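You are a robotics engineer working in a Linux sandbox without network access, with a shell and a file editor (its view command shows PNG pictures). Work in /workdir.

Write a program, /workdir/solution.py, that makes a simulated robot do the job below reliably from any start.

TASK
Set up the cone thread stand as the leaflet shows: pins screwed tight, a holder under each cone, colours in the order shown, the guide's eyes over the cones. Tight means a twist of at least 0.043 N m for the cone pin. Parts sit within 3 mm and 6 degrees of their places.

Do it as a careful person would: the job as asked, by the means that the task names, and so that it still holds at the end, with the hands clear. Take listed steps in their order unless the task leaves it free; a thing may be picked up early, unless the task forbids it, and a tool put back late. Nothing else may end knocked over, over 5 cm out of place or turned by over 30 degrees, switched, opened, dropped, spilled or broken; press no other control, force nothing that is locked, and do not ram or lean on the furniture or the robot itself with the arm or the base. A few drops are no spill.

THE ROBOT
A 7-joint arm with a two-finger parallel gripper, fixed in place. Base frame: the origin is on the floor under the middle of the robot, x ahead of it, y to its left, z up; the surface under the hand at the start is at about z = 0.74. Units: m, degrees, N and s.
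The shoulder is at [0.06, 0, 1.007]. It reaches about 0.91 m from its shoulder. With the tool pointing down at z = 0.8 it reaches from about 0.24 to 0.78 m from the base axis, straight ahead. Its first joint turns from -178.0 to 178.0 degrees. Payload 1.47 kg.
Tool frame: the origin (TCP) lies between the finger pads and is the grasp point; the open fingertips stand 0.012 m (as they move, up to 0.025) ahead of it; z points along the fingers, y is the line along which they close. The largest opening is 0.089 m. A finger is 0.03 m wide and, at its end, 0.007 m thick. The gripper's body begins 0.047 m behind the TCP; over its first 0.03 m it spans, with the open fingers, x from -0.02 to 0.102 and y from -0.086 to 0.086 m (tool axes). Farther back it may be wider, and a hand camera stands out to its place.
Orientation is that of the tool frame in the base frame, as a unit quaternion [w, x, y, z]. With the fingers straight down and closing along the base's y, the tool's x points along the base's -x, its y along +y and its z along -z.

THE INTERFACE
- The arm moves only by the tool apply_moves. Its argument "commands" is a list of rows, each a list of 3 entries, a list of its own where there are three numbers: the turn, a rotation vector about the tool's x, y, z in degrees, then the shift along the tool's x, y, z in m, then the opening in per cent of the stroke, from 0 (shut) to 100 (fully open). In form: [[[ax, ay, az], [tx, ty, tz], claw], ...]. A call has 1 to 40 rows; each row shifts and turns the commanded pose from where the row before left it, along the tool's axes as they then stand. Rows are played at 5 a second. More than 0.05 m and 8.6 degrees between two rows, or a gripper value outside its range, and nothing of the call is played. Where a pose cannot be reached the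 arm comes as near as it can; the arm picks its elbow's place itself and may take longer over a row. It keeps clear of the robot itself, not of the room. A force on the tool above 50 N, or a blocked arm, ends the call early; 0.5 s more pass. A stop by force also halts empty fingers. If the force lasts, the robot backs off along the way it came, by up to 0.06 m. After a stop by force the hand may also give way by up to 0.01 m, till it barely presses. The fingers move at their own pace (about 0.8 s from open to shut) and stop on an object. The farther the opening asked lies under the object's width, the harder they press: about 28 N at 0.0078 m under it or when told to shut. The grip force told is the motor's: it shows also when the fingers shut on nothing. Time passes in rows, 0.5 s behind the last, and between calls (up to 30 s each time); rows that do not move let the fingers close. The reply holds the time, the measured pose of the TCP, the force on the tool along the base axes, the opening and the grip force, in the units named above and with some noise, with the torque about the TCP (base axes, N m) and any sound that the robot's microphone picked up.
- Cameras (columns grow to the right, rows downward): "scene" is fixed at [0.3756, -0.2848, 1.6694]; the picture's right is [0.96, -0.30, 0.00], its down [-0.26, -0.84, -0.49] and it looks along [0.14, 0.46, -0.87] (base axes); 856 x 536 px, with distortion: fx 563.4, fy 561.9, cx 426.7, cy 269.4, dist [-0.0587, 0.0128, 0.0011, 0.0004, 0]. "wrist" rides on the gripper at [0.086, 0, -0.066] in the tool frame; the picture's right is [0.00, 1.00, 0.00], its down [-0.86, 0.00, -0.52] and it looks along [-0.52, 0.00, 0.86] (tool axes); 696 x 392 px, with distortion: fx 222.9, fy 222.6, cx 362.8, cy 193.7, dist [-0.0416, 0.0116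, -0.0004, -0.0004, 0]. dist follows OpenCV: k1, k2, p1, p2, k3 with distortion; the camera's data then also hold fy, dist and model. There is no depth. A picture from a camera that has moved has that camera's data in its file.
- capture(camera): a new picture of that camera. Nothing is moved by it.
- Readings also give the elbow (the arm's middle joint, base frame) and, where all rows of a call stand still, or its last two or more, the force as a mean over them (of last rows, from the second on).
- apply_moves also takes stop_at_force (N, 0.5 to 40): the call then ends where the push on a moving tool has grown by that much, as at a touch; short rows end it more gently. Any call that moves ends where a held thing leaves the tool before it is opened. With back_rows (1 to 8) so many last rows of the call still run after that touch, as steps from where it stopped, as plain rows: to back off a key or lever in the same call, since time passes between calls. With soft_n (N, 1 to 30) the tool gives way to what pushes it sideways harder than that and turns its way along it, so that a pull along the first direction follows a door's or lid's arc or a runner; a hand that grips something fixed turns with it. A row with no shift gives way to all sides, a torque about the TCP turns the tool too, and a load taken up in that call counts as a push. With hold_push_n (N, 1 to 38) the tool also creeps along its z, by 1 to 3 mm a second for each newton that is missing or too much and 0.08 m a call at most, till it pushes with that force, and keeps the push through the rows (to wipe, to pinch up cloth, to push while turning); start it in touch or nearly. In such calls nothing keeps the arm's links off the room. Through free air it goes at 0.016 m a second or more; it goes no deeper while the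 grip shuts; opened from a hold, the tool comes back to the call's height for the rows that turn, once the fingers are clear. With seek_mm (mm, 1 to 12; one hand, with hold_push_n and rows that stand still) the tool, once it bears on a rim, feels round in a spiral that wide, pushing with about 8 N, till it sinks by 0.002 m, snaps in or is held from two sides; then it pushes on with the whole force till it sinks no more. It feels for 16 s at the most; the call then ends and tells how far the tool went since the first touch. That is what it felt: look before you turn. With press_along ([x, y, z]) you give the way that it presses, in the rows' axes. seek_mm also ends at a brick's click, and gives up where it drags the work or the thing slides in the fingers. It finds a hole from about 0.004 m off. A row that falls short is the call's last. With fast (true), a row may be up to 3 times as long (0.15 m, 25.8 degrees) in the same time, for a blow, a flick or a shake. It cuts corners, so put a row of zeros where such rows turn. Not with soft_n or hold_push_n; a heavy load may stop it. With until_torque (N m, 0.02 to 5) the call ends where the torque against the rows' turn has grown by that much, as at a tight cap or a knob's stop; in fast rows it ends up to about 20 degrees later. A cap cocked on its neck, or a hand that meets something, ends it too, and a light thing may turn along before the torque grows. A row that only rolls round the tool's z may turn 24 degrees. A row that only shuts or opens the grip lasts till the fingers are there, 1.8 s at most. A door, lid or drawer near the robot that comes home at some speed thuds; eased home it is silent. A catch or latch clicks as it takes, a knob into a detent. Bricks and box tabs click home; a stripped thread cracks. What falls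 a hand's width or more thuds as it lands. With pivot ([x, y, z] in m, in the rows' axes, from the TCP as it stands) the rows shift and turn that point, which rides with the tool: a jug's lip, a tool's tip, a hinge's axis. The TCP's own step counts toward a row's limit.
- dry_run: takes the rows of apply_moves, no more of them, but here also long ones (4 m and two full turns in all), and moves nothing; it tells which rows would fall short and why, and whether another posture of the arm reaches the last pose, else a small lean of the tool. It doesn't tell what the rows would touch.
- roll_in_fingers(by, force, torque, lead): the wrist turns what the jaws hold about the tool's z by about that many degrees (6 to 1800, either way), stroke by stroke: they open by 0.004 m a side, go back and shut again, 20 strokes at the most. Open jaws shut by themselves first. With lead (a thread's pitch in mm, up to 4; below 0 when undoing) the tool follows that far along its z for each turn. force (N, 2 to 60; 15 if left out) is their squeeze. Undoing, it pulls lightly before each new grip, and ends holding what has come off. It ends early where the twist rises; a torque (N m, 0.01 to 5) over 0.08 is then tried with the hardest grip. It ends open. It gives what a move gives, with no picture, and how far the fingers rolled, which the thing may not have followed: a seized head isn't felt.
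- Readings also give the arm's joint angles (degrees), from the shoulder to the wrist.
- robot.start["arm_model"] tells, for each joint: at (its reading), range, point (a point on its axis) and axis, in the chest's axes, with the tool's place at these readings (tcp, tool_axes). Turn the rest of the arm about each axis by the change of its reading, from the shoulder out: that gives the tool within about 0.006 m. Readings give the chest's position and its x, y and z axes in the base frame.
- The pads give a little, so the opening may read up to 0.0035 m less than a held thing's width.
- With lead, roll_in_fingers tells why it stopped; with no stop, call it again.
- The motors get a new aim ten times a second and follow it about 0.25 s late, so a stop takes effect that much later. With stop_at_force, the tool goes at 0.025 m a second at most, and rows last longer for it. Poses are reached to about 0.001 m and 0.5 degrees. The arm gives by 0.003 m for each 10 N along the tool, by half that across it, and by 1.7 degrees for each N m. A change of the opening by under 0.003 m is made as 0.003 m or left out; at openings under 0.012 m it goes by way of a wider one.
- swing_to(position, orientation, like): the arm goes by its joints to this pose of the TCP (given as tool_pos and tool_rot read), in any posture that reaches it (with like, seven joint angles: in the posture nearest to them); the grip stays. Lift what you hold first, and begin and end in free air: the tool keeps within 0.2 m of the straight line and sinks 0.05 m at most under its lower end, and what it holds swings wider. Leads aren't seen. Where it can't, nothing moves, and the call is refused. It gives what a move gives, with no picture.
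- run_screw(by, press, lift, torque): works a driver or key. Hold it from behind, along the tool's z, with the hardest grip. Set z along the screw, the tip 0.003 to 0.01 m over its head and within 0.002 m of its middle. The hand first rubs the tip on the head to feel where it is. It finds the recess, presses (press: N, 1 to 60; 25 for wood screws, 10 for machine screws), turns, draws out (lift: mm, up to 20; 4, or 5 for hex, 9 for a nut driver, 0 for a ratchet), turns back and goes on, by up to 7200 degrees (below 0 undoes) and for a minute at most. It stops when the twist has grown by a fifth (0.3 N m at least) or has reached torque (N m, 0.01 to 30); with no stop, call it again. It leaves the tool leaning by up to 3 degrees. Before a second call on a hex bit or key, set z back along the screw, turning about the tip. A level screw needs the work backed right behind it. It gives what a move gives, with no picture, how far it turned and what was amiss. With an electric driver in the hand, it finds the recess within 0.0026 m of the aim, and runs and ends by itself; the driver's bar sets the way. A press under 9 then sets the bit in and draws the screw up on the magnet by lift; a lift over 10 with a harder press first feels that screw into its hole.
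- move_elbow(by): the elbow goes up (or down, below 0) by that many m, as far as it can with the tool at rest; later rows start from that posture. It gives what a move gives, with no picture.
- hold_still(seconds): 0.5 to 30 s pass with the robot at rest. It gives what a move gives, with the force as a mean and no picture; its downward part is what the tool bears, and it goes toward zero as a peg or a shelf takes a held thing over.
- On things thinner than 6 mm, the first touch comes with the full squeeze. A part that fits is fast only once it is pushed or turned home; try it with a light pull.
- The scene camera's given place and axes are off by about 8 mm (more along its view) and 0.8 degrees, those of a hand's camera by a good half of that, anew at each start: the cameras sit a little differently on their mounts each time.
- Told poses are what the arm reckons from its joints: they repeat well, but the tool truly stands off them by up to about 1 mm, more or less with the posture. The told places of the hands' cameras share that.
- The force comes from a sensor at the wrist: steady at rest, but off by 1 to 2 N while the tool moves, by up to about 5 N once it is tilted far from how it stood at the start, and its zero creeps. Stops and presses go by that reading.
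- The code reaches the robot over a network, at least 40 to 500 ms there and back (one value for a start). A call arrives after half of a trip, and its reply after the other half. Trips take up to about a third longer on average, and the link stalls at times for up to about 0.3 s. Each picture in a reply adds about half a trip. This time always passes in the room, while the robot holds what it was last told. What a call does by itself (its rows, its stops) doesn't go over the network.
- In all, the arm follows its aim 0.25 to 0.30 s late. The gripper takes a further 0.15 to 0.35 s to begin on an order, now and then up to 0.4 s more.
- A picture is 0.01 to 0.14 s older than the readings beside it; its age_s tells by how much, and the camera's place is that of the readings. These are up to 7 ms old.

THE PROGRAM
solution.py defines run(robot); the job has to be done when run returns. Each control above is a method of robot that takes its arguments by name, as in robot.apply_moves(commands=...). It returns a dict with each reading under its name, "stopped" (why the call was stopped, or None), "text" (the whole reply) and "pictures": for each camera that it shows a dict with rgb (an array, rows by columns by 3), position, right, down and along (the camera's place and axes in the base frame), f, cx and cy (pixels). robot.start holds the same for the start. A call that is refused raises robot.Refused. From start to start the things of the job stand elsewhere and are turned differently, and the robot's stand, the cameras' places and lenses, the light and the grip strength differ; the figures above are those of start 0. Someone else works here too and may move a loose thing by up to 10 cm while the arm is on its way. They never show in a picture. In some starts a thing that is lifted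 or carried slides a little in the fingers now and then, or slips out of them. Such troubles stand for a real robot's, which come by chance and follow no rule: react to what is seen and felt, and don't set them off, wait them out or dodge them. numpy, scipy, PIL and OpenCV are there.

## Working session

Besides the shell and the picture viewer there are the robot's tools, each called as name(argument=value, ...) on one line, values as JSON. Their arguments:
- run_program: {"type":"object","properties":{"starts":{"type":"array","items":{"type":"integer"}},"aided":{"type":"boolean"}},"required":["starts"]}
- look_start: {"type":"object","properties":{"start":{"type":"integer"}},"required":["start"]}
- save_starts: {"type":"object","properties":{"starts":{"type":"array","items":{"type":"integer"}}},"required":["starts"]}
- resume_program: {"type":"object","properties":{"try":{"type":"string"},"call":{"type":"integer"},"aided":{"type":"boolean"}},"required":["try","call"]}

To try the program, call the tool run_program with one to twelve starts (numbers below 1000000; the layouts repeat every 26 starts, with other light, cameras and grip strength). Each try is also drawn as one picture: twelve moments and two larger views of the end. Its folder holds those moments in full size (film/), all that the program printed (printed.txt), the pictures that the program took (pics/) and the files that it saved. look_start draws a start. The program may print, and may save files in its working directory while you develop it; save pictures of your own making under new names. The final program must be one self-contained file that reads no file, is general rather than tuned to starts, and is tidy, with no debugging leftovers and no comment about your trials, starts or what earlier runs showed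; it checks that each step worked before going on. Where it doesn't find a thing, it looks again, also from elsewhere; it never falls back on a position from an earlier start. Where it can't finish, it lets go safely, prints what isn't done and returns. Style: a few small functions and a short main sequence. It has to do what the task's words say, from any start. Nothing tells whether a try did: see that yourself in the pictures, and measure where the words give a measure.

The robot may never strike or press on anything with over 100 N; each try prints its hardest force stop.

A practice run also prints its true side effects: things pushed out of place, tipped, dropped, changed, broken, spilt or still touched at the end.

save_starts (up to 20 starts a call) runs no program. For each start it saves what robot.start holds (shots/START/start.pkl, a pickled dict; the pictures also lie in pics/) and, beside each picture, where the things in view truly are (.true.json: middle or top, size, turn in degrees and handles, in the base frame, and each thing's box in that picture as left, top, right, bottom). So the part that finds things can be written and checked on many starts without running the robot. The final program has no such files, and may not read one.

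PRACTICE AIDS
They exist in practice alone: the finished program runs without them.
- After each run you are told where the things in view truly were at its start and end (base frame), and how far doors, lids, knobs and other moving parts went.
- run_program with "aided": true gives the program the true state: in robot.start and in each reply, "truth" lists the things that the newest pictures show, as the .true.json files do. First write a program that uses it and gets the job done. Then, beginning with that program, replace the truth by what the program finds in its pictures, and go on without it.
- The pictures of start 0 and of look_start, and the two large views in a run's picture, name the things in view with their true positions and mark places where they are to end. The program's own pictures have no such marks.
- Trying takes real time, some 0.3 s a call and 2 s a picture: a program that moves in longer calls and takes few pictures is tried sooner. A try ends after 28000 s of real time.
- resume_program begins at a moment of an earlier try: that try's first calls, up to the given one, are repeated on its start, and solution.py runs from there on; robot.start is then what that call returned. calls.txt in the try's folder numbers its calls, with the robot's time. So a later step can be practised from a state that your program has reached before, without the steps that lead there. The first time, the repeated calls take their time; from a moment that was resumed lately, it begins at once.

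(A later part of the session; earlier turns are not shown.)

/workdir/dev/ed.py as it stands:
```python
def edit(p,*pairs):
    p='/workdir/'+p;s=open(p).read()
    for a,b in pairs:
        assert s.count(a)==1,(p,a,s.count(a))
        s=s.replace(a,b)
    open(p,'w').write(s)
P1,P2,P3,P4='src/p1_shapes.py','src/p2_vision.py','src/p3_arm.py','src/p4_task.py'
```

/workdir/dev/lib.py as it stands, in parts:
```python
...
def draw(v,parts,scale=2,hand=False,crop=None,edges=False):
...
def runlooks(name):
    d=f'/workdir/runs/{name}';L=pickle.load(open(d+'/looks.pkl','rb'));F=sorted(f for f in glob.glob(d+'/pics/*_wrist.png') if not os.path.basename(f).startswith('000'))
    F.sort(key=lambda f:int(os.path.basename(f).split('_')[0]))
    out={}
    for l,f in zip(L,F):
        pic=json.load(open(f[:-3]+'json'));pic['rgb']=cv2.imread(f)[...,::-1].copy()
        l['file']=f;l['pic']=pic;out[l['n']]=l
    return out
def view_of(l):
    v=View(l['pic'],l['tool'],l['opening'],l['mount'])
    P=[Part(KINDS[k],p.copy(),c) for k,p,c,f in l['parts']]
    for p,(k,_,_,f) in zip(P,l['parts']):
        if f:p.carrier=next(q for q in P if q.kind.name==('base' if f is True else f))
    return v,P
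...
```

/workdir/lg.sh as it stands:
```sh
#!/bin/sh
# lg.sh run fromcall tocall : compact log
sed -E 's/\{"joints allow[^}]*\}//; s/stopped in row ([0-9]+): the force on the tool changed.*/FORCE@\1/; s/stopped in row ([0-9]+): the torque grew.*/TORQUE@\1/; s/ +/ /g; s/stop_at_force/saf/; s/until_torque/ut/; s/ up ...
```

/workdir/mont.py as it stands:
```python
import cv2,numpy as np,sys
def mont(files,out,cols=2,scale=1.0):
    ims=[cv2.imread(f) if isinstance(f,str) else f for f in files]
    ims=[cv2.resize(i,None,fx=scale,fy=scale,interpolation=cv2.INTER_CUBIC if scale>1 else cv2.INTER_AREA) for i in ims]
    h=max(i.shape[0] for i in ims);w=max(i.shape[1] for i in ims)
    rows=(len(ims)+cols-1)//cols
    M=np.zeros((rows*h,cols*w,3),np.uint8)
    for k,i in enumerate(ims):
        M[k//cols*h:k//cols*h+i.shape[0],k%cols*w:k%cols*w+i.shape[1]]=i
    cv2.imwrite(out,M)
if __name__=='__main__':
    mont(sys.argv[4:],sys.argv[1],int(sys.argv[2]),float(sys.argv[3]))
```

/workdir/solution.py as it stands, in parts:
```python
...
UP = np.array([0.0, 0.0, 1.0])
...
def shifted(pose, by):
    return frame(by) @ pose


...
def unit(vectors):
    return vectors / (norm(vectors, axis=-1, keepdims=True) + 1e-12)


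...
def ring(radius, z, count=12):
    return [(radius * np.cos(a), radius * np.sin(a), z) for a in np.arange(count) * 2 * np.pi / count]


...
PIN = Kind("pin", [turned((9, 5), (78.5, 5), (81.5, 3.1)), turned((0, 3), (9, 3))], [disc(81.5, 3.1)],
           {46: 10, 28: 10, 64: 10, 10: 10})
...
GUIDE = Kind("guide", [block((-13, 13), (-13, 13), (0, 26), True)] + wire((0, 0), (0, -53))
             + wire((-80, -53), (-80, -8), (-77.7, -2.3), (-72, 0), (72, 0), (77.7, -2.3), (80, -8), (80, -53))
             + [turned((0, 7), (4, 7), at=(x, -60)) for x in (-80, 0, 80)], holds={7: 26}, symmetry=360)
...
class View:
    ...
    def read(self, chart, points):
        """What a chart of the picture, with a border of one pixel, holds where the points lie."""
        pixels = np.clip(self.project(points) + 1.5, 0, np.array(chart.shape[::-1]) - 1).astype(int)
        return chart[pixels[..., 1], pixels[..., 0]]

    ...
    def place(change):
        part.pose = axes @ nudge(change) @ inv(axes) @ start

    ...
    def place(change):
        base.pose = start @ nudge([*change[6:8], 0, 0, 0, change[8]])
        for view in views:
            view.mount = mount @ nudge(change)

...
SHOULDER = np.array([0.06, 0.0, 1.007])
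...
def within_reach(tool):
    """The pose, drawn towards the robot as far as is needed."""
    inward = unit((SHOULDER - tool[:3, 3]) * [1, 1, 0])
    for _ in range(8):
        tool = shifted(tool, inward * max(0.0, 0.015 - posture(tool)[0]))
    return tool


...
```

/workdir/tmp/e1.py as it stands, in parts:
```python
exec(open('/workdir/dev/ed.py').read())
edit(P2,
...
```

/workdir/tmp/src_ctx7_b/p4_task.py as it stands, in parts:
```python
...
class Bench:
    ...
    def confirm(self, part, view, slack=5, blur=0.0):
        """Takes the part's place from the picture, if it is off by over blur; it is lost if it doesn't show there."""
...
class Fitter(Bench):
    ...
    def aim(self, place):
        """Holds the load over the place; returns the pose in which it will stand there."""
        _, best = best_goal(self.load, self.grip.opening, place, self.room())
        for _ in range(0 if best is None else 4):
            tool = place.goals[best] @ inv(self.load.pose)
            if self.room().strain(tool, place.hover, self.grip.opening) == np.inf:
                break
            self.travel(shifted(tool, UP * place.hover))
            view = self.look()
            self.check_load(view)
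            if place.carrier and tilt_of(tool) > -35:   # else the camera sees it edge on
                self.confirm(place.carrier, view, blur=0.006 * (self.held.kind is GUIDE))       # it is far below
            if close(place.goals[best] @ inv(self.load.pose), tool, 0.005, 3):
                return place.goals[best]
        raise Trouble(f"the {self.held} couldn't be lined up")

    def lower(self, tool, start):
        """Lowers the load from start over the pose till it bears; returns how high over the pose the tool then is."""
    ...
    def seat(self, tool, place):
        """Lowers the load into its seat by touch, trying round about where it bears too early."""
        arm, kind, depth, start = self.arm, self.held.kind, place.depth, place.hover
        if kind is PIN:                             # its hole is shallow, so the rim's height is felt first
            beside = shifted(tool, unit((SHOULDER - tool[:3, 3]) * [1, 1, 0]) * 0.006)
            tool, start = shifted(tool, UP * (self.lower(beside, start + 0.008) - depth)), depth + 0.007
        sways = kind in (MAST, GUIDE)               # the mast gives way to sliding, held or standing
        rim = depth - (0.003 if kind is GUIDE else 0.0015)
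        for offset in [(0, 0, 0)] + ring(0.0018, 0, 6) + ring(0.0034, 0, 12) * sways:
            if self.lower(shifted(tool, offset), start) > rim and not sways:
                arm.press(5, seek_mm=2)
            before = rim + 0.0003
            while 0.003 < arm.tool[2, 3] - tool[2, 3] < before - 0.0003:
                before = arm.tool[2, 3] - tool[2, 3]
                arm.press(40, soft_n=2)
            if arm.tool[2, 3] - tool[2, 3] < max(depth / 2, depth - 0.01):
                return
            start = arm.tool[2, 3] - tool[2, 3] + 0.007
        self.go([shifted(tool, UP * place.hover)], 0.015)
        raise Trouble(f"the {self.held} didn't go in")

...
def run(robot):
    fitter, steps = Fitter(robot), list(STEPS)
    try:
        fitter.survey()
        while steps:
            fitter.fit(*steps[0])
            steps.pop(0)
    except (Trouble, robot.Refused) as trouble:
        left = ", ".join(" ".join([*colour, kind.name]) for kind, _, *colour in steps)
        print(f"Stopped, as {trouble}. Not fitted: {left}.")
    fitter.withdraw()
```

```bash
cd /workdir && cat > tmp/e.py <<'EOF'
exec(open('/workdir/dev/ed.py').read())
edit(P4,
('''                self.confirm(place.carrier, view, blur=0.006 * (self.held.kind is GUIDE))       # it is far below
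''','''                blur = 0.006 if self.held.kind is GUIDE else 0.0        # the base is seen from high above
                self.confirm(place.carrier, view, blur=blur)
'''),
('''        if kind is PIN:                             # its hole is shallow, so the rim's height is felt first
            beside = shifted(tool, unit((SHOULDER - tool[:3, 3]) * [1, 1, 0]) * 0.006)
            tool, start = shifted(tool, UP * (self.lower(beside, start + 0.008) - depth)), depth + 0.007
''','''        inward = unit((SHOULDER - tool[:3, 3]) * [1, 1, 0])
        if kind is PIN:                             # its hole is shallow, so the rim's height is felt first
            beside = self.lower(shifted(tool, inward * 0.006), start + 0.008)
            tool, start = shifted(tool, UP * (beside - depth)), depth + 0.007
'''),
('''        for offset in [(0, 0, 0)] + ring(0.0018, 0, 6) + ring(0.0034, 0, 12) * sways:
''','''        offsets = [(0, 0, 0)] + ring(0.0018, 0, 6) + ring(0.0034, 0, 12) * sways
        for offset in sorted(offsets, key=lambda offset: 3 * norm(offset) - inward @ offset):
'''),
('''    except (Trouble, robot.Refused) as trouble:
        left''','''    except Exception as trouble:                    # whatever ends the job, the hand has to let go safely
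        left'''))
EOF
python3 tmp/e.py && ./build.sh dev/hook.py && awk 'length>120{print FILENAME":"FNR": "length}' src/*.py; python3 -c "import ast;ast.parse(open('/workdir/solution.py').read())"; cp -r src tmp/src_ctx7_c; sed -n '/def seat(/,/didn.t go in/p' src/p4_task.py
```

```text
1613 solution.py
    def seat(self, tool, place):
        """Lowers the load into its seat by touch, trying round about where it bears too early."""
        arm, kind, depth, start = self.arm, self.held.kind, place.depth, place.hover
        inward = unit((SHOULDER - tool[:3, 3]) * [1, 1, 0])
        if kind is PIN:                             # its hole is shallow, so the rim's height is felt first
            beside = self.lower(shifted(tool, inward * 0.006), start + 0.008)
            tool, start = shifted(tool, UP * (beside - depth)), depth + 0.007
        sways = kind in (MAST, GUIDE)               # the mast gives way to sliding, held or standing
        rim = depth - (0.003 if kind is GUIDE else 0.0015)
        offsets = [(0, 0, 0)] + ring(0.0018, 0, 6) + ring(0.0034, 0, 12) * sways
        for offset in sorted(offsets, key=lambda offset: 3 * norm(offset) - inward @ offset):
            if self.lower(shifted(tool, offset), start) > rim and not sways:
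                arm.press(5, seek_mm=2)
            before = rim + 0.0003
            while 0.003 < arm.tool[2, 3] - tool[2, 3] < before - 0.0003:
                before = arm.tool[2, 3] - tool[2, 3]
                arm.press(40, soft_n=2)
            if arm.tool[2, 3] - tool[2, 3] < max(depth / 2, depth - 0.01):
                return
            start = arm.tool[2, 3] - tool[2, 3] + 0.007
        self.go([shifted(tool, UP * place.hover)], 0.015)
        raise Trouble(f"the {self.held} didn't go in")
```

run_program(starts=[2003,2006,2007,2009,2010,2012,2014,2016,2018,2021,2023,2025])

```text
start 2003: the program ran to its end; ended at 1035 s after 496 calls; force stops 0; side effects: none; picture: runs/035_start2003/film.png
truly, at the start (base frame, m): cone stand base middle [0.659, 0.291, 0.764], turned 168.0 degrees; cone holder middle [0.402, 0.085, 0.757], turned 83.0 degrees; thread cone middle [0.721, 0.113, 0.79], turned 102.0 degrees; cone holder middle [0.601, 0.109, 0.757], turned 14.0 degrees; thread cone middle [0.406, -0.037, 0.79], turned 106.0 degrees; cone holder middle [0.512, 0.155, 0.757], turned 79.0 degrees; thread cone middle [0.657, -0.039, 0.79], turned -173.0 degrees; square mast middle [0.65, 0.475, 0.834], turned -90.0 degrees; thread guide middle [0.427, 0.453, 0.753], turned -100.0 degrees; cone pin middle [0.51, 0.475, 0.784], turned -90.0 degrees; cone pin middle [0.555, 0.475, 0.784], turned -90.0 degrees; cone pin middle [0.6, 0.475, 0.784], turned -90.0 degrees
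truly, at the end (base frame, m): cone stand base middle [0.659, 0.289, 0.764], turned 167.0 degrees; cone holder middle [0.585, 0.325, 0.775], turned 100.0 degrees; thread cone middle [0.742, 0.29, 0.812], turned 100.0 degrees; cone holder middle [0.741, 0.29, 0.775], turned -28.0 degrees; thread cone middle [0.664, 0.308, 0.812], turned 108.0 degrees; cone holder middle [0.663, 0.308, 0.775], turned 113.0 degrees; thread cone middle [0.586, 0.326, 0.812], turned -171.0 degrees; square mast middle [0.65, 0.249, 0.848], turned -103.0 degrees; thread guide middle [0.656, 0.275, 0.931], turned 167.0 degrees; cone pin middle [0.741, 0.29, 0.79], turned -88.0 degrees; cone pin middle [0.663, 0.308, 0.79], turned -104.0 degrees; cone pin middle [0.585, 0.325, 0.79], turned -113.0 degrees; cone stand leaflet middle [0.924, 0.322, 0.873], turned -90.0 degrees
Trying again, as the holder or its neighbour has been moved.
cpu 101 troubles [(378, 'the holder or its neighbour has been moved')]

start 2006: the program ran to its end; ended at 903 s after 449 calls; force stops 0; side effects: none; picture: runs/035_start2006/film.png
truly, at the start (base frame, m): cone stand base middle [0.515, 0.236, 0.764], turned -118.0 degrees; cone holder middle [0.622, -0.016, 0.757], turned -56.0 degrees; thread cone middle [0.743, 0.355, 0.79], turned -12.0 degrees; cone holder middle [0.702, 0.151, 0.757], turned 92.0 degrees; thread cone middle [0.723, -0.055, 0.79], turned -173.0 degrees; cone holder middle [0.75, 0.061, 0.757], turned 142.0 degrees; thread cone middle [0.506, -0.037, 0.79], turned -62.0 degrees; square mast middle [0.65, 0.425, 0.834], turned -90.0 degrees; thread guide middle [0.54, 0.54, 0.753], turned 4.0 degrees; cone pin middle [0.51, 0.425, 0.784], turned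 -90.0 degrees; cone pin middle [0.555, 0.425, 0.784], turned -90.0 degrees; cone pin middle [0.6, 0.425, 0.784], turned -90.0 degrees
truly, at the end (base frame, m): cone stand base middle [0.515, 0.236, 0.764], turned -119.0 degrees; cone holder middle [0.499, 0.245, 0.775], turned -79.0 degrees; thread cone middle [0.537, 0.317, 0.812], turned 4.0 degrees; cone holder middle [0.537, 0.315, 0.775], turned 136.0 degrees; thread cone middle [0.5, 0.246, 0.812], turned -125.0 degrees; cone holder middle [0.461, 0.175, 0.775], turned 91.0 degrees; thread cone middle [0.461, 0.176, 0.812], turned -20.0 degrees; square mast middle [0.551, 0.216, 0.848], turned -28.0 degrees; thread guide middle [0.63, 0.49, 0.78], turned -8.0 degrees; cone pin middle [0.537, 0.315, 0.79], turned -75.0 degrees; address label middle [0.673, 0.73, 0.815], turned -90.0 degrees; cone stand leaflet middle [0.924, 0.236, 0.873], turned -92.0 degrees
truly, parts that move: pink mailer right inner wall turns from 90 (shut) to 0 (open) degrees: 0 at the start, 0 to 0 on the way, 0 at the end
Trying again, as the guide slipped out.
Trying again, as there is no way to take the guide.
Trying again, as there is no way to take the guide.
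Trying again, as there is no way to take the guide.
Trying again, as there is no way to take the guide.
Trying again, as there is no way to take the guide.
Stopped, as the guide couldn't be fitted. Not fitted: guide.
cpu 97 troubles [(436, 'the guide slipped out'), (436, 'search guide'), (448, 'there is no way to take the guide'), (448, 'there is no way to take the guide'), (448, 'there is no way to take the guide'), (448, 'there is no way to take the guide'), (448, 'there is no way to take the guide'), (448, "the guide couldn't be fitted")]

start 2007: the program ran to its end; ended at 911 s after 440 calls; force stops 0; side effects: none; picture: runs/035_start2007/film.png
truly, at the start (base frame, m): cone stand base middle [0.611, 0.219, 0.764], turned 84.0 degrees; cone holder middle [0.546, -0.01, 0.757], turned 46.0 degrees; thread cone middle [0.747, 0.339, 0.79], turned -84.0 degrees; cone holder middle [0.444, -0.004, 0.757], turned 152.0 degrees; thread cone middle [0.64, 0.043, 0.79], turned -87.0 degrees; cone holder middle [0.76, -0.102, 0.757], turned -80.0 degrees; thread cone middle [0.483, 0.106, 0.79], turned 157.0 degrees; square mast middle [0.65, 0.425, 0.834], turned -90.0 degrees; thread guide middle [0.599, 0.557, 0.753], turned -115.0 degrees; cone pin middle [0.51, 0.425, 0.784], turned -90.0 degrees; cone pin middle [0.555, 0.425, 0.784], turned -90.0 degrees; cone pin middle [0.6, 0.425, 0.784], turned -90.0 degrees
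truly, at the end (base frame, m): cone stand base middle [0.611, 0.219, 0.764], turned 84.0 degrees; cone holder middle [0.621, 0.137, 0.775], turned 100.0 degrees; thread cone middle [0.619, 0.137, 0.812], turned -105.0 degrees; cone holder middle [0.63, 0.217, 0.775], turned 145.0 degrees; thread cone middle [0.629, 0.218, 0.812], turned 11.0 degrees; cone holder middle [0.639, 0.296, 0.775], turned -31.0 degrees; thread cone middle [0.64, 0.297, 0.812], turned 165.0 degrees; square mast middle [0.57, 0.223, 0.848], turned -96.0 degrees; thread guide middle [0.596, 0.22, 0.93], turned 83.0 degrees; cone pin middle [0.621, 0.137, 0.79], turned -98.0 degrees; cone pin middle [0.63, 0.217, 0.79], turned -67.0 degrees; cone stand leaflet middle [0.923, 0.275, 0.873], turned -92.0 degrees
truly, parts that move: pink mailer right inner wall turns from 90 (shut) to 0 (open) degrees: 0 at the start, 0 to 0 on the way, 0 at the end
cpu 103 troubles []

start 2009: the program ran to its end; ended at 973 s after 452 calls; force stops 0; side effects: none; picture: runs/035_start2009/film.png
truly, at the start (base frame, m): cone stand base middle [0.547, 0.238, 0.764], turned -86.0 degrees; cone holder middle [0.507, 0.0, 0.757], turned 125.0 degrees; thread cone middle [0.434, 0.087, 0.79], turned 88.0 degrees; cone holder middle [0.677, 0.132, 0.757], turned 140.0 degrees; thread cone middle [0.661, -0.056, 0.79], turned 146.0 degrees; cone holder middle [0.365, -0.052, 0.757], turned 178.0 degrees; thread cone middle [0.392, 0.323, 0.79], turned 122.0 degrees; square mast middle [0.6, 0.425, 0.834], turned -90.0 degrees; thread guide middle [0.415, 0.503, 0.753], turned 2.0 degrees; cone pin middle [0.46, 0.425, 0.784], turned -90.0 degrees; cone pin middle [0.505, 0.425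, 0.784], turned -90.0 degrees; cone pin middle [0.55, 0.425, 0.784], turned -90.0 degrees; cone stand leaflet middle [0.851, 0.168, 0.873], turned -85.0 degrees
truly, at the end (base frame, m): cone stand base middle [0.547, 0.238, 0.764], turned -86.0 degrees; cone holder middle [0.534, 0.157, 0.775], turned 144.0 degrees; thread cone middle [0.524, 0.317, 0.812], turned 78.0 degrees; cone holder middle [0.523, 0.317, 0.775], turned -155.0 degrees; thread cone middle [0.528, 0.238, 0.812], turned -135.0 degrees; cone holder middle [0.529, 0.237, 0.775], turned -133.0 degrees; thread cone middle [0.534, 0.159, 0.812], turned 140.0 degrees; square mast middle [0.588, 0.242, 0.848], turned -86.0 degrees; thread guide middle [0.562, 0.24, 0.93], turned -86.0 degrees; cone stand leaflet middle [0.851, 0.168, 0.873], turned -85.0 degrees
truly, parts that move: pink mailer right inner wall turns from 90 (shut) to 0 (open) degrees: 0 at the start, 0 to 0 on the way, 0 at the end
Trying again, as the holder isn't where it was.
cpu 104 troubles [(346, "the holder isn't where it was"), (346, 'search holder')]

start 2010: the program ran to its end; ended at 1014 s after 455 calls; force stops 0; side effects: none; picture: runs/035_start2010/film.png
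truly, at the start (base frame, m): cone stand base middle [0.562, 0.254, 0.764], turned -147.0 degrees; cone holder middle [0.559, 0.056, 0.757], turned 145.0 degrees; thread cone middle [0.695, -0.015, 0.79], turned -105.0 degrees; cone holder middle [0.459, 0.047, 0.757], turned 118.0 degrees; thread cone middle [0.389, 0.472, 0.79], turned 132.0 degrees; cone holder middle [0.356, 0.162, 0.757], turned 92.0 degrees; thread cone middle [0.675, 0.078, 0.79], turned -102.0 degrees; square mast middle [0.6, 0.475, 0.834], turned -90.0 degrees; thread guide middle [0.649, 0.622, 0.753], turned -165.0 degrees; cone pin middle [0.46, 0.475, 0.784], turned -90.0 degrees; cone pin middle [0.505, 0.475, 0.784], turned -90.0 degrees; cone pin middle [0.55, 0.475, 0.784], turned -90.0 degrees; plain roller middle [0.51, -0.11, 0.758], turned -90.0 degrees; leader roller middle [0.518, -0.166, 0.758], turned -90.0 degrees; leader roller middle [0.518, -0.222, 0.758], turned -90.0 degrees
truly, at the end (base frame, m): cone stand base middle [0.562, 0.255, 0.764], turned -147.0 degrees; cone holder middle [0.484, 0.228, 0.775], turned 115.0 degrees; thread cone middle [0.619, 0.313, 0.812], turned -28.0 degrees; cone holder middle [0.619, 0.313, 0.775], turned 148.0 degrees; thread cone middle [0.553, 0.272, 0.812], turned 106.0 degrees; cone holder middle [0.552, 0.271, 0.775], turned 65.0 degrees; thread cone middle [0.484, 0.228, 0.812], turned -99.0 degrees; square mast middle [0.584, 0.22, 0.848], turned -57.0 degrees; thread guide middle [0.569, 0.242, 0.93], turned -147.0 degrees; cone pin middle [0.619, 0.314, 0.79], turned -72.0 degrees; cone pin middle [0.552, 0.271, 0.79], turned -104.0 degrees; cone pin middle [0.484, 0.228, 0.79], turned -73.0 degrees; cone stand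 leaflet middle [0.879, 0.325, 0.873], turned -89.0 degrees; plain roller middle [0.51, -0.11, 0.758], turned -90.0 degrees
truly, parts that move: pink mailer right inner wall turns from 90 (shut) to 0 (open) degrees: 0 at the start, 0 to 0 on the way, 0 at the end
cpu 99 troubles []

start 2012: the program ran to its end; ended at 928 s after 443 calls; force stops 0; side effects: none; picture: runs/035_start2012/film.png
truly, at the start (base frame, m): cone stand base middle [0.521, 0.313, 0.764], turned -97.0 degrees; cone holder middle [0.667, 0.064, 0.757], turned -153.0 degrees; thread cone middle [0.675, 0.384, 0.79], turned 78.0 degrees; cone holder middle [0.662, 0.285, 0.757], turned -83.0 degrees; thread cone middle [0.434, 0.119, 0.79], turned -102.0 degrees; cone holder middle [0.493, 0.03, 0.757], turned -6.0 degrees; thread cone middle [0.394, 0.313, 0.79], turned -84.0 degrees; square mast middle [0.6, 0.475, 0.834], turned -90.0 degrees; thread guide middle [0.544, 0.62, 0.753], turned -16.0 degrees; cone pin middle [0.46, 0.475, 0.784], turned -90.0 degrees; cone pin middle [0.505, 0.475, 0.784], turned -90.0 degrees; cone pin middle [0.55, 0.475, 0.784], turned -90.0 degrees; plain roller middle [0.51, -0.11, 0.758], turned -90.0 degrees; leader roller middle [0.518, -0.166, 0.758], turned -90.0 degrees; leader roller middle [0.518, -0.222, 0.758], turned -90.0 degrees
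truly, at the end (base frame, m): cone stand base middle [0.521, 0.313, 0.764], turned -97.0 degrees; cone holder middle [0.512, 0.395, 0.775], turned -86.0 degrees; thread cone middle [0.512, 0.396, 0.812], turned 99.0 degrees; cone holder middle [0.492, 0.236, 0.775], turned -30.0 degrees; thread cone middle [0.503, 0.317, 0.812], turned -46.0 degrees; cone holder middle [0.502, 0.316, 0.775], turned 32.0 degrees; thread cone middle [0.493, 0.238, 0.812], turned -75.0 degrees; square mast middle [0.561, 0.308, 0.848], turned -97.0 degrees; thread guide middle [0.535, 0.311, 0.93], turned -97.0 degrees; cone stand leaflet middle [0.879, 0.273, 0.873], turned -91.0 degrees
truly, parts that move: pink mailer right inner wall turns from 90 (shut) to 0 (open) degrees: 0 at the start, 0 to 0 on the way, 0 at the end
cpu 101 troubles []

start 2014: the program ran to its end; ended at 1022 s after 447 calls; force stops 0; side effects: none; picture: runs/035_start2014/film.png
truly, at the start (base frame, m): cone stand base middle [0.486, 0.235, 0.764], turned 166.0 degrees; cone holder middle [0.526, -0.038, 0.757], turned -148.0 degrees; thread cone middle [0.703, 0.391, 0.79], turned 30.0 degrees; cone holder middle [0.695, 0.15, 0.757], turned -146.0 degrees; thread cone middle [0.417, 0.084, 0.79], turned 93.0 degrees; cone holder middle [0.674, 0.04, 0.757], turned 118.0 degrees; thread cone middle [0.565, 0.08, 0.79], turned -29.0 degrees; square mast middle [0.6, 0.475, 0.834], turned -90.0 degrees; thread guide middle [0.525, 0.609, 0.753], turned 73.0 degrees; cone pin middle [0.46, 0.475, 0.784], turned -90.0 degrees; cone pin middle [0.505, 0.475, 0.784], turned -90.0 degrees; cone pin middle [0.55, 0.475, 0.784], turned -90.0 degrees
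truly, at the end (base frame, m): cone stand base middle [0.486, 0.235, 0.764], turned 166.0 degrees; cone holder middle [0.569, 0.234, 0.775], turned -147.0 degrees; thread cone middle [0.568, 0.234, 0.812], turned -60.0 degrees; cone holder middle [0.491, 0.254, 0.775], turned -161.0 degrees; thread cone middle [0.493, 0.254, 0.812], turned 94.0 degrees; cone holder middle [0.414, 0.273, 0.775], turned 120.0 degrees; thread cone middle [0.415, 0.274, 0.812], turned -43.0 degrees; square mast middle [0.476, 0.195, 0.848], turned -104.0 degrees; thread guide middle [0.483, 0.221, 0.931], turned 167.0 degrees; cone pin middle [0.491, 0.253, 0.79], turned -104.0 degrees; cone pin middle [0.413, 0.273, 0.79], turned -129.0 degrees; plain roller middle [0.51, -0.11, 0.758], turned -90.0 degrees
truly, parts that move: pink mailer right inner wall turns from 90 (shut) to 0 (open) degrees: 0 at the start, 0 to 0 on the way, 0 at the end
Trying again, as the cream cone or its neighbour has been moved.
cpu 100 troubles [(359, 'the cream cone or its neighbour has been moved')]

start 2016: the program ran to its end; ended at 901 s after 444 calls; force stops 0; side effects: none; picture: runs/035_start2016/film.png
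truly, at the start (base frame, m): cone stand base middle [0.579, 0.304, 0.764], turned 162.0 degrees; cone holder middle [0.396, -0.272, 0.757], turned 120.0 degrees; thread cone middle [0.564, -0.106, 0.79], turned -61.0 degrees; cone holder middle [0.638, -0.333, 0.757], turned 4.0 degrees; thread cone middle [0.431, -0.09, 0.79], turned 37.0 degrees; cone holder middle [0.64, -0.013, 0.757], turned -145.0 degrees; thread cone middle [0.476, 0.033, 0.79], turned -44.0 degrees; square mast middle [0.6, 0.175, 0.834], turned -90.0 degrees; thread guide middle [0.364, 0.079, 0.753], turned -91.0 degrees; cone pin middle [0.46, 0.175, 0.784], turned -90.0 degrees; cone pin middle [0.505, 0.175, 0.784], turned -90.0 degrees; cone pin middle [0.55, 0.175, 0.784], turned -90.0 degrees; binding pack middle [0.42, 0.485, 0.748], turned -6.0 degrees; address label middle [0.623, 0.48, 0.815], turned -90.0 degrees; label feeder middle [0.661, 0.48, 0.777], turned -90.0 degrees
truly, at the end (base frame, m): cone stand base middle [0.579, 0.304, 0.764], turned 162.0 degrees; cone holder middle [0.585, 0.323, 0.775], turned -152.0 degrees; thread cone middle [0.66, 0.298, 0.812], turned -18.0 degrees; cone holder middle [0.661, 0.298, 0.775], turned 62.0 degrees; thread cone middle [0.586, 0.323, 0.812], turned 48.0 degrees; cone holder middle [0.509, 0.347, 0.775], turned -103.0 degrees; thread cone middle [0.51, 0.348, 0.812], turned -47.0 degrees; square mast middle [0.566, 0.265, 0.848], turned -18.0 degrees; thread guide middle [0.574, 0.291, 0.93], turned 162.0 degrees; cone pin middle [0.661, 0.298, 0.79], turned -78.0 degrees; address label middle [0.623, 0.48, 0.815], turned -90.0 degrees; label feeder middle [0.661, 0.48, 0.777], turned -90.0 degrees; binding pack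 middle [0.42, 0.485, 0.748], turned -6.0 degrees
truly, parts that move: pink mailer right front ear turns from 90 (shut) to 0 (open) degrees: -0 at the start, -0 to -0 on the way, -0 at the end; pink mailer right inner wall turns from 90 (shut) to 0 (open) degrees: 0 at the start, 0 to 0 on the way, 0 at the end; pink mailer right wall top turns from 90 (shut) to 0 (open) degrees: 0 at the start, 0 to 0 on the way, 0 at the end
cpu 114 troubles []

start 2018: the program ran to its end; ended at 986 s after 453 calls; force stops 0; side effects: none; picture: runs/035_start2018/film.png
truly, at the start (base frame, m): cone stand base middle [0.57, 0.219, 0.764], turned 101.0 degrees; cone holder middle [0.389, 0.346, 0.757], turned -1.0 degrees; thread cone middle [0.473, -0.004, 0.79], turned 139.0 degrees; cone holder middle [0.399, 0.222, 0.757], turned -159.0 degrees; thread cone middle [0.375, 0.054, 0.79], turned 158.0 degrees; cone holder middle [0.622, 0.032, 0.757], turned 144.0 degrees; thread cone middle [0.712, 0.195, 0.79], turned 47.0 degrees; square mast middle [0.6, 0.475, 0.834], turned -90.0 degrees; thread guide middle [0.451, 0.603, 0.753], turned 120.0 degrees; cone pin middle [0.46, 0.475, 0.784], turned -90.0 degrees; cone pin middle [0.505, 0.475, 0.784], turned -90.0 degrees; cone pin middle [0.55, 0.475, 0.784], turned -90.0 degrees; leader roller middle [0.518, -0.166, 0.758], turned -90.0 degrees; plain roller middle [0.51, -0.11, 0.758], turned -90.0 degrees; leader roller middle [0.518, -0.222, 0.758], turned -90.0 degrees; plain roller middle [0.51, -0.278, 0.758], turned -90.0 degrees
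truly, at the end (base frame, m): cone stand base middle [0.571, 0.219, 0.764], turned 101.0 degrees; cone holder middle [0.605, 0.144, 0.775], turned -61.0 degrees; thread cone middle [0.606, 0.145, 0.812], turned 149.0 degrees; cone holder middle [0.589, 0.223, 0.775], turned -145.0 degrees; thread cone middle [0.589, 0.223, 0.812], turned -131.0 degrees; cone holder middle [0.574, 0.301, 0.775], turned 170.0 degrees; thread cone middle [0.574, 0.302, 0.812], turned 103.0 degrees; square mast middle [0.53, 0.211, 0.848], turned -79.0 degrees; thread guide middle [0.556, 0.217, 0.93], turned 101.0 degrees; cone pin middle [0.605, 0.144, 0.79], turned -93.0 degrees; cone pin middle [0.589, 0.223, 0.79], turned -49.0 degrees; cone pin middle [0.573, 0.301, 0.79], turned -121.0 degrees; cone stand leaflet middle [0.88, 0.336, 0.873], turned -90.0 degrees; plain roller middle [0.51, -0.11, 0.758], turned -90.0 degrees
truly, parts that move: pink mailer right inner wall turns from 90 (shut) to 0 (open) degrees: 0 at the start, 0 to 0 on the way, 0 at the end
cpu 93 troubles []

start 2021: the program ran to its end; ended at 941 s after 475 calls; force stops 0; side effects: none; picture: runs/035_start2021/film.png
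truly, at the start (base frame, m): cone stand base middle [0.634, 0.176, 0.764], turned -103.0 degrees; cone holder middle [0.527, -0.108, 0.757], turned 146.0 degrees; thread cone middle [0.478, 0.129, 0.79], turned 41.0 degrees; cone holder middle [0.398, 0.129, 0.757], turned 92.0 degrees; thread cone middle [0.765, 0.059, 0.79], turned -93.0 degrees; cone holder middle [0.488, 0.007, 0.757], turned 113.0 degrees; thread cone middle [0.651, -0.021, 0.79], turned -146.0 degrees; square mast middle [0.65, 0.375, 0.834], turned -90.0 degrees; thread guide middle [0.539, 0.507, 0.753], turned 167.0 degrees; cone pin middle [0.51, 0.375, 0.784], turned -90.0 degrees; cone pin middle [0.555, 0.375, 0.784], turned -90.0 degrees; cone pin middle [0.6, 0.375, 0.784], turned -90.0 degrees
truly, at the end (base frame, m): cone stand base middle [0.634, 0.176, 0.764], turned -103.0 degrees; cone holder middle [0.633, 0.258, 0.775], turned 163.0 degrees; thread cone middle [0.634, 0.259, 0.812], turned 57.0 degrees; cone holder middle [0.598, 0.103, 0.775], turned -173.0 degrees; thread cone middle [0.615, 0.18, 0.812], turned -31.0 degrees; cone holder middle [0.615, 0.181, 0.775], turned 161.0 degrees; thread cone middle [0.598, 0.104, 0.812], turned -99.0 degrees; square mast middle [0.674, 0.167, 0.848], turned -103.0 degrees; thread guide middle [0.648, 0.173, 0.93], turned -103.0 degrees; cone pin middle [0.633, 0.258, 0.79], turned -73.0 degrees; cone pin middle [0.615, 0.18, 0.79], turned -73.0 degrees; cone stand leaflet middle [0.918, 0.278, 0.873], turned -91.0 degrees
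truly, parts that move: pink mailer right inner wall turns from 90 (shut) to 0 (open) degrees: 0 at the start, 0 to 0 on the way, 0 at the end
Trying again, as the guide or its neighbour has been moved.
cpu 102 troubles [(439, 'the guide or its neighbour has been moved')]

start 2023: the program ran to its end; ended at 1126 s after 522 calls; force stops 0; side effects: none; picture: runs/035_start2023/film.png
truly, at the start (base frame, m): cone stand base middle [0.628, 0.31, 0.764], turned 5.0 degrees; cone holder middle [0.433, 0.271, 0.757], turned 7.0 degrees; thread cone middle [0.683, 0.048, 0.79], turned -98.0 degrees; cone holder middle [0.558, -0.018, 0.757], turned 167.0 degrees; thread cone middle [0.489, 0.177, 0.79], turned -20.0 degrees; cone holder middle [0.688, 0.182, 0.757], turned -166.0 degrees; thread cone middle [0.47, 0.013, 0.79], turned 106.0 degrees; square mast middle [0.65, 0.475, 0.834], turned -90.0 degrees; thread guide middle [0.663, 0.607, 0.753], turned 179.0 degrees; cone pin middle [0.51, 0.475, 0.784], turned -90.0 degrees; cone pin middle [0.555, 0.475, 0.784], turned -90.0 degrees; cone pin middle [0.6, 0.475, 0.784], turned -90.0 degrees
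truly, at the end (base frame, m): cone stand base middle [0.628, 0.31, 0.764], turned 5.0 degrees; cone holder middle [0.71, 0.298, 0.775], turned 57.0 degrees; thread cone middle [0.551, 0.285, 0.812], turned -65.0 degrees; cone holder middle [0.63, 0.291, 0.775], turned -113.0 degrees; thread cone middle [0.631, 0.292, 0.812], turned -16.0 degrees; cone holder middle [0.55, 0.284, 0.775], turned -161.0 degrees; thread cone middle [0.71, 0.299, 0.812], turned 81.0 degrees; square mast middle [0.624, 0.351, 0.848], turned -85.0 degrees; thread guide middle [0.626, 0.324, 0.931], turned 5.0 degrees; cone stand leaflet middle [0.921, 0.296, 0.873], turned -89.0 degrees
truly, parts that move: pink mailer right inner wall turns from 90 (shut) to 0 (open) degrees: 0 at the start, 0 to 0 on the way, 0 at the end
cpu 115 troubles [(462, 'search guide')]

start 2025: the program ran to its end; ended at 917 s after 440 calls; force stops 0; side effects: none; picture: runs/035_start2025/film.png
truly, at the start (base frame, m): cone stand base middle [0.547, 0.227, 0.764], turned -88.0 degrees; cone holder middle [0.605, 0.047, 0.757], turned 139.0 degrees; thread cone middle [0.678, 0.257, 0.79], turned -16.0 degrees; cone holder middle [0.486, -0.081, 0.757], turned 17.0 degrees; thread cone middle [0.401, 0.129, 0.79], turned 62.0 degrees; cone holder middle [0.754, -0.065, 0.757], turned -123.0 degrees; thread cone middle [0.351, 0.301, 0.79], turned 164.0 degrees; square mast middle [0.6, 0.425, 0.834], turned -90.0 degrees; thread guide middle [0.425, 0.538, 0.753], turned -92.0 degrees; cone pin middle [0.46, 0.425, 0.784], turned -90.0 degrees; cone pin middle [0.505, 0.425, 0.784], turned -90.0 degrees; cone pin middle [0.55, 0.425, 0.784], turned -90.0 degrees
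truly, at the end (base frame, m): cone stand base middle [0.548, 0.227, 0.764], turned -88.0 degrees; cone holder middle [0.529, 0.227, 0.775], turned -128.0 degrees; thread cone middle [0.527, 0.307, 0.812], turned -30.0 degrees; cone holder middle [0.526, 0.307, 0.775], turned 66.0 degrees; thread cone middle [0.529, 0.228, 0.812], turned 109.0 degrees; cone holder middle [0.532, 0.147, 0.775], turned -60.0 degrees; thread cone middle [0.533, 0.147, 0.812], turned -179.0 degrees; square mast middle [0.589, 0.229, 0.848], turned -88.0 degrees; thread guide middle [0.562, 0.228, 0.931], turned -88.0 degrees; cone stand leaflet middle [0.857, 0.215, 0.873], turned -94.0 degrees
truly, parts that move: pink mailer right inner wall turns from 90 (shut) to 0 (open) degrees: 0 at the start, 0 to 0 on the way, 0 at the end; pink mailer right back ear turns from 90 (shut) to 0 (open) degrees: 0 at the start, 0 to 0 on the way, 0 at the end
cpu 98 troubles []
```

```bash
cd /workdir; ./lg.sh 035_start2006 424 450 170 | sed 's/ J[-0-9,]* e[0-9]*//' | grep -v 'no way\|next_leg guide.*LOST' | head -44; python3 - <<'EOF'
exec(open('/workdir/dev/lib.py').read())
L=runlooks('035_start2006');ks=sorted(L)[-4:];ims=[]
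for n in ks:
    v,P=view_of(L[n]);ims.append(draw(v,[],2,crop=([.63,.49,.77],110)))
cv2.imwrite('/workdir/tmp/v.png',np.hstack(ims[:3]));print(ks)
EOF
```

```text
 850.9 #425 . 17 [537.9 562. 831.4] h94.3 t15.1 F [ 0.7 0.9 -0.6] M0.020 w54.0 g0 
 856.0 #426 . move_ 0 {'by': 0.1} [537.5 561.8 831.2] h94.3 t15.3 F [ 0.8 0.7 -0.5] M0.020 w54.0 g0 {'out of reach, approached as far as the arm
 857.1 #427 review .
 857.1 #427 -> [] cpu0.3
 857.1 #427 confirm guide[538.3 564.5 740. ] y4.2
 857.1 #427 recognise guide[538.3 564.5 740. ] y4.2 5
 857.1 #427 -> guide[538.3 564.5 740. ] y4.2 cpu0.2
 857.1 #427 -> guide[538.3 564.5 740. ] y4.2 0.7
 857.1 #428 . 3 [538.6 560.7 825. ] h94.3 t14.8 F [ 0.9 0.8 -0.2] M0.020 w54.0 g0 
 858.9 #429 . 4 {'saf': 8} [538.6 560.7 775.5] h93.9 t15.2 F [ 0.9 1. -0.4] M0.030 w54.0 g0 
 861.9 #430 confirm guide[538.3 564.5 740. ] y4.2 2
 861.9 #430 recognise guide[538.3 564.5 740. ] y4.2 2
 861.9 #430 -> guide[538.1 565.2 740. ] y4.3 cpu0.2
 861.9 #430 -> guide[538.1 565.2 740. ] y4.3 0.7
 861.9 #431 . 1 [538.7 560.4 775.6] h93.9 t15.2 F [ 0.8 0.4 -0.2] M0.020 w26.0 g28 
 864.3 #432 . 5 [538.5 560.4 805.4] h93.9 t15.2 F [ 0.9 0.6 -0.8] M0.020 w26.0 g28 
 865.9 #432 set_down place[551.7 215.1 918. ]
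 865.9 #432 aim place[551.7 215.1 918. ]
 865.9 #434 . 29 [654.9 448.2 835.3] h55.5 t15.2 F [ 0.7 0.6 -0.1] M-0.010 w0.0 g21 stopped in row 9: the held thing left the tool; the commanded 
 871.8 #434 let_go
 871.8 #435 . 1 [655. 448.3 835.3] h55.6 t15.2 F [ 0.8 0.6 -0.1] M0.000 w53.6 g0 
 873.4 #436 . 4 [654.6 448.5 890.4] h55.6 t15.2 F [ 0.8 0.8 -0.3] M-0.010 w53.6 g0 
 874.9 #436 !! TROUBLE the guide slipped out 0.7
 874.9 #436 search guide[657.7 452.2 799.7] y-34.5 LOST
 874.9 #436 scan guide[657.7 452.2 799.7] y-34.5 LOST [657.7 452.2 812.7]
 874.9 #438 . 20 [593.7 403.3 985.1] h172.1 t-0.2 F [ 0.6 0.8 -0.8] M-0.010 w88.8 g0 
 879.7 #441 . 16 [593.1 403.5 985.4] h82.1 t-0.2 F [ 0.6 0.6 -0.6] M-0.010 w88.8 g0 
 883.8 #444 . 16 [592.9 403. 985.3] h-7.9 t-0.4 F [ 0.6 0.8 -0.4] M-0.010 w88.8 g0 
 888.0 #447 . 16 [593.5 403.4 985.2] h-98.0 t0.1 F [ 0.6 0.5 -0.7] M-0.010 w88.8 g0 
 892.1 #448 review . (Kind(name='cone', solids=[<<run_path>.Solid object at 0x7f03d24b4290>, <<run_path>.Solid object at 0x7f03d24b4110>], marks=[<<run_path>.Solid object
 892.1 #448 -> [] cpu4.4
 892.1 #448 -> guide[629.1 476.4 753.1] y-8.2 up90 LOST score 0.75 mid [630.9 489.2 753.1] [] cpu8.0
 892.1 #448 -> guide[629.1 476.4 753.1] y-8.2 up90 None
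 892.1 #448 next_leg guide[629.1 476.4 753.1] y-8.2 up90 place[551.7 215.1 918. ]
 892.1 #448 next_leg guide[629.1 476.4 753.1] y-8.2 up90 place[551.7 215.1 918. ]
 892.1 #448 next_leg guide[629.1 476.4 753.1] y-8.2 up90 place[551.7 215.1 918. ]
 892.1 #448 next_leg guide[629.1 476.4 753.1] y-8.2 up90 place[551.7 215.1 918. ]
 892.1 #448 next_leg guide[629.1 476.4 753.1] y-8.2 up90 place[551.7 215.1 918. ]
 892.1 #448 !! TROUBLE the guide couldn't be fitted 0.15
 892.1 #448 withdraw
 892.1 #449 . 4 [ 567.8 383.7 1054.5] h-98.0 t0.1 F [ 0.4 0.7 -0.4] M-0.010 w88.8 g0 
[439, 442, 445, 448]
```

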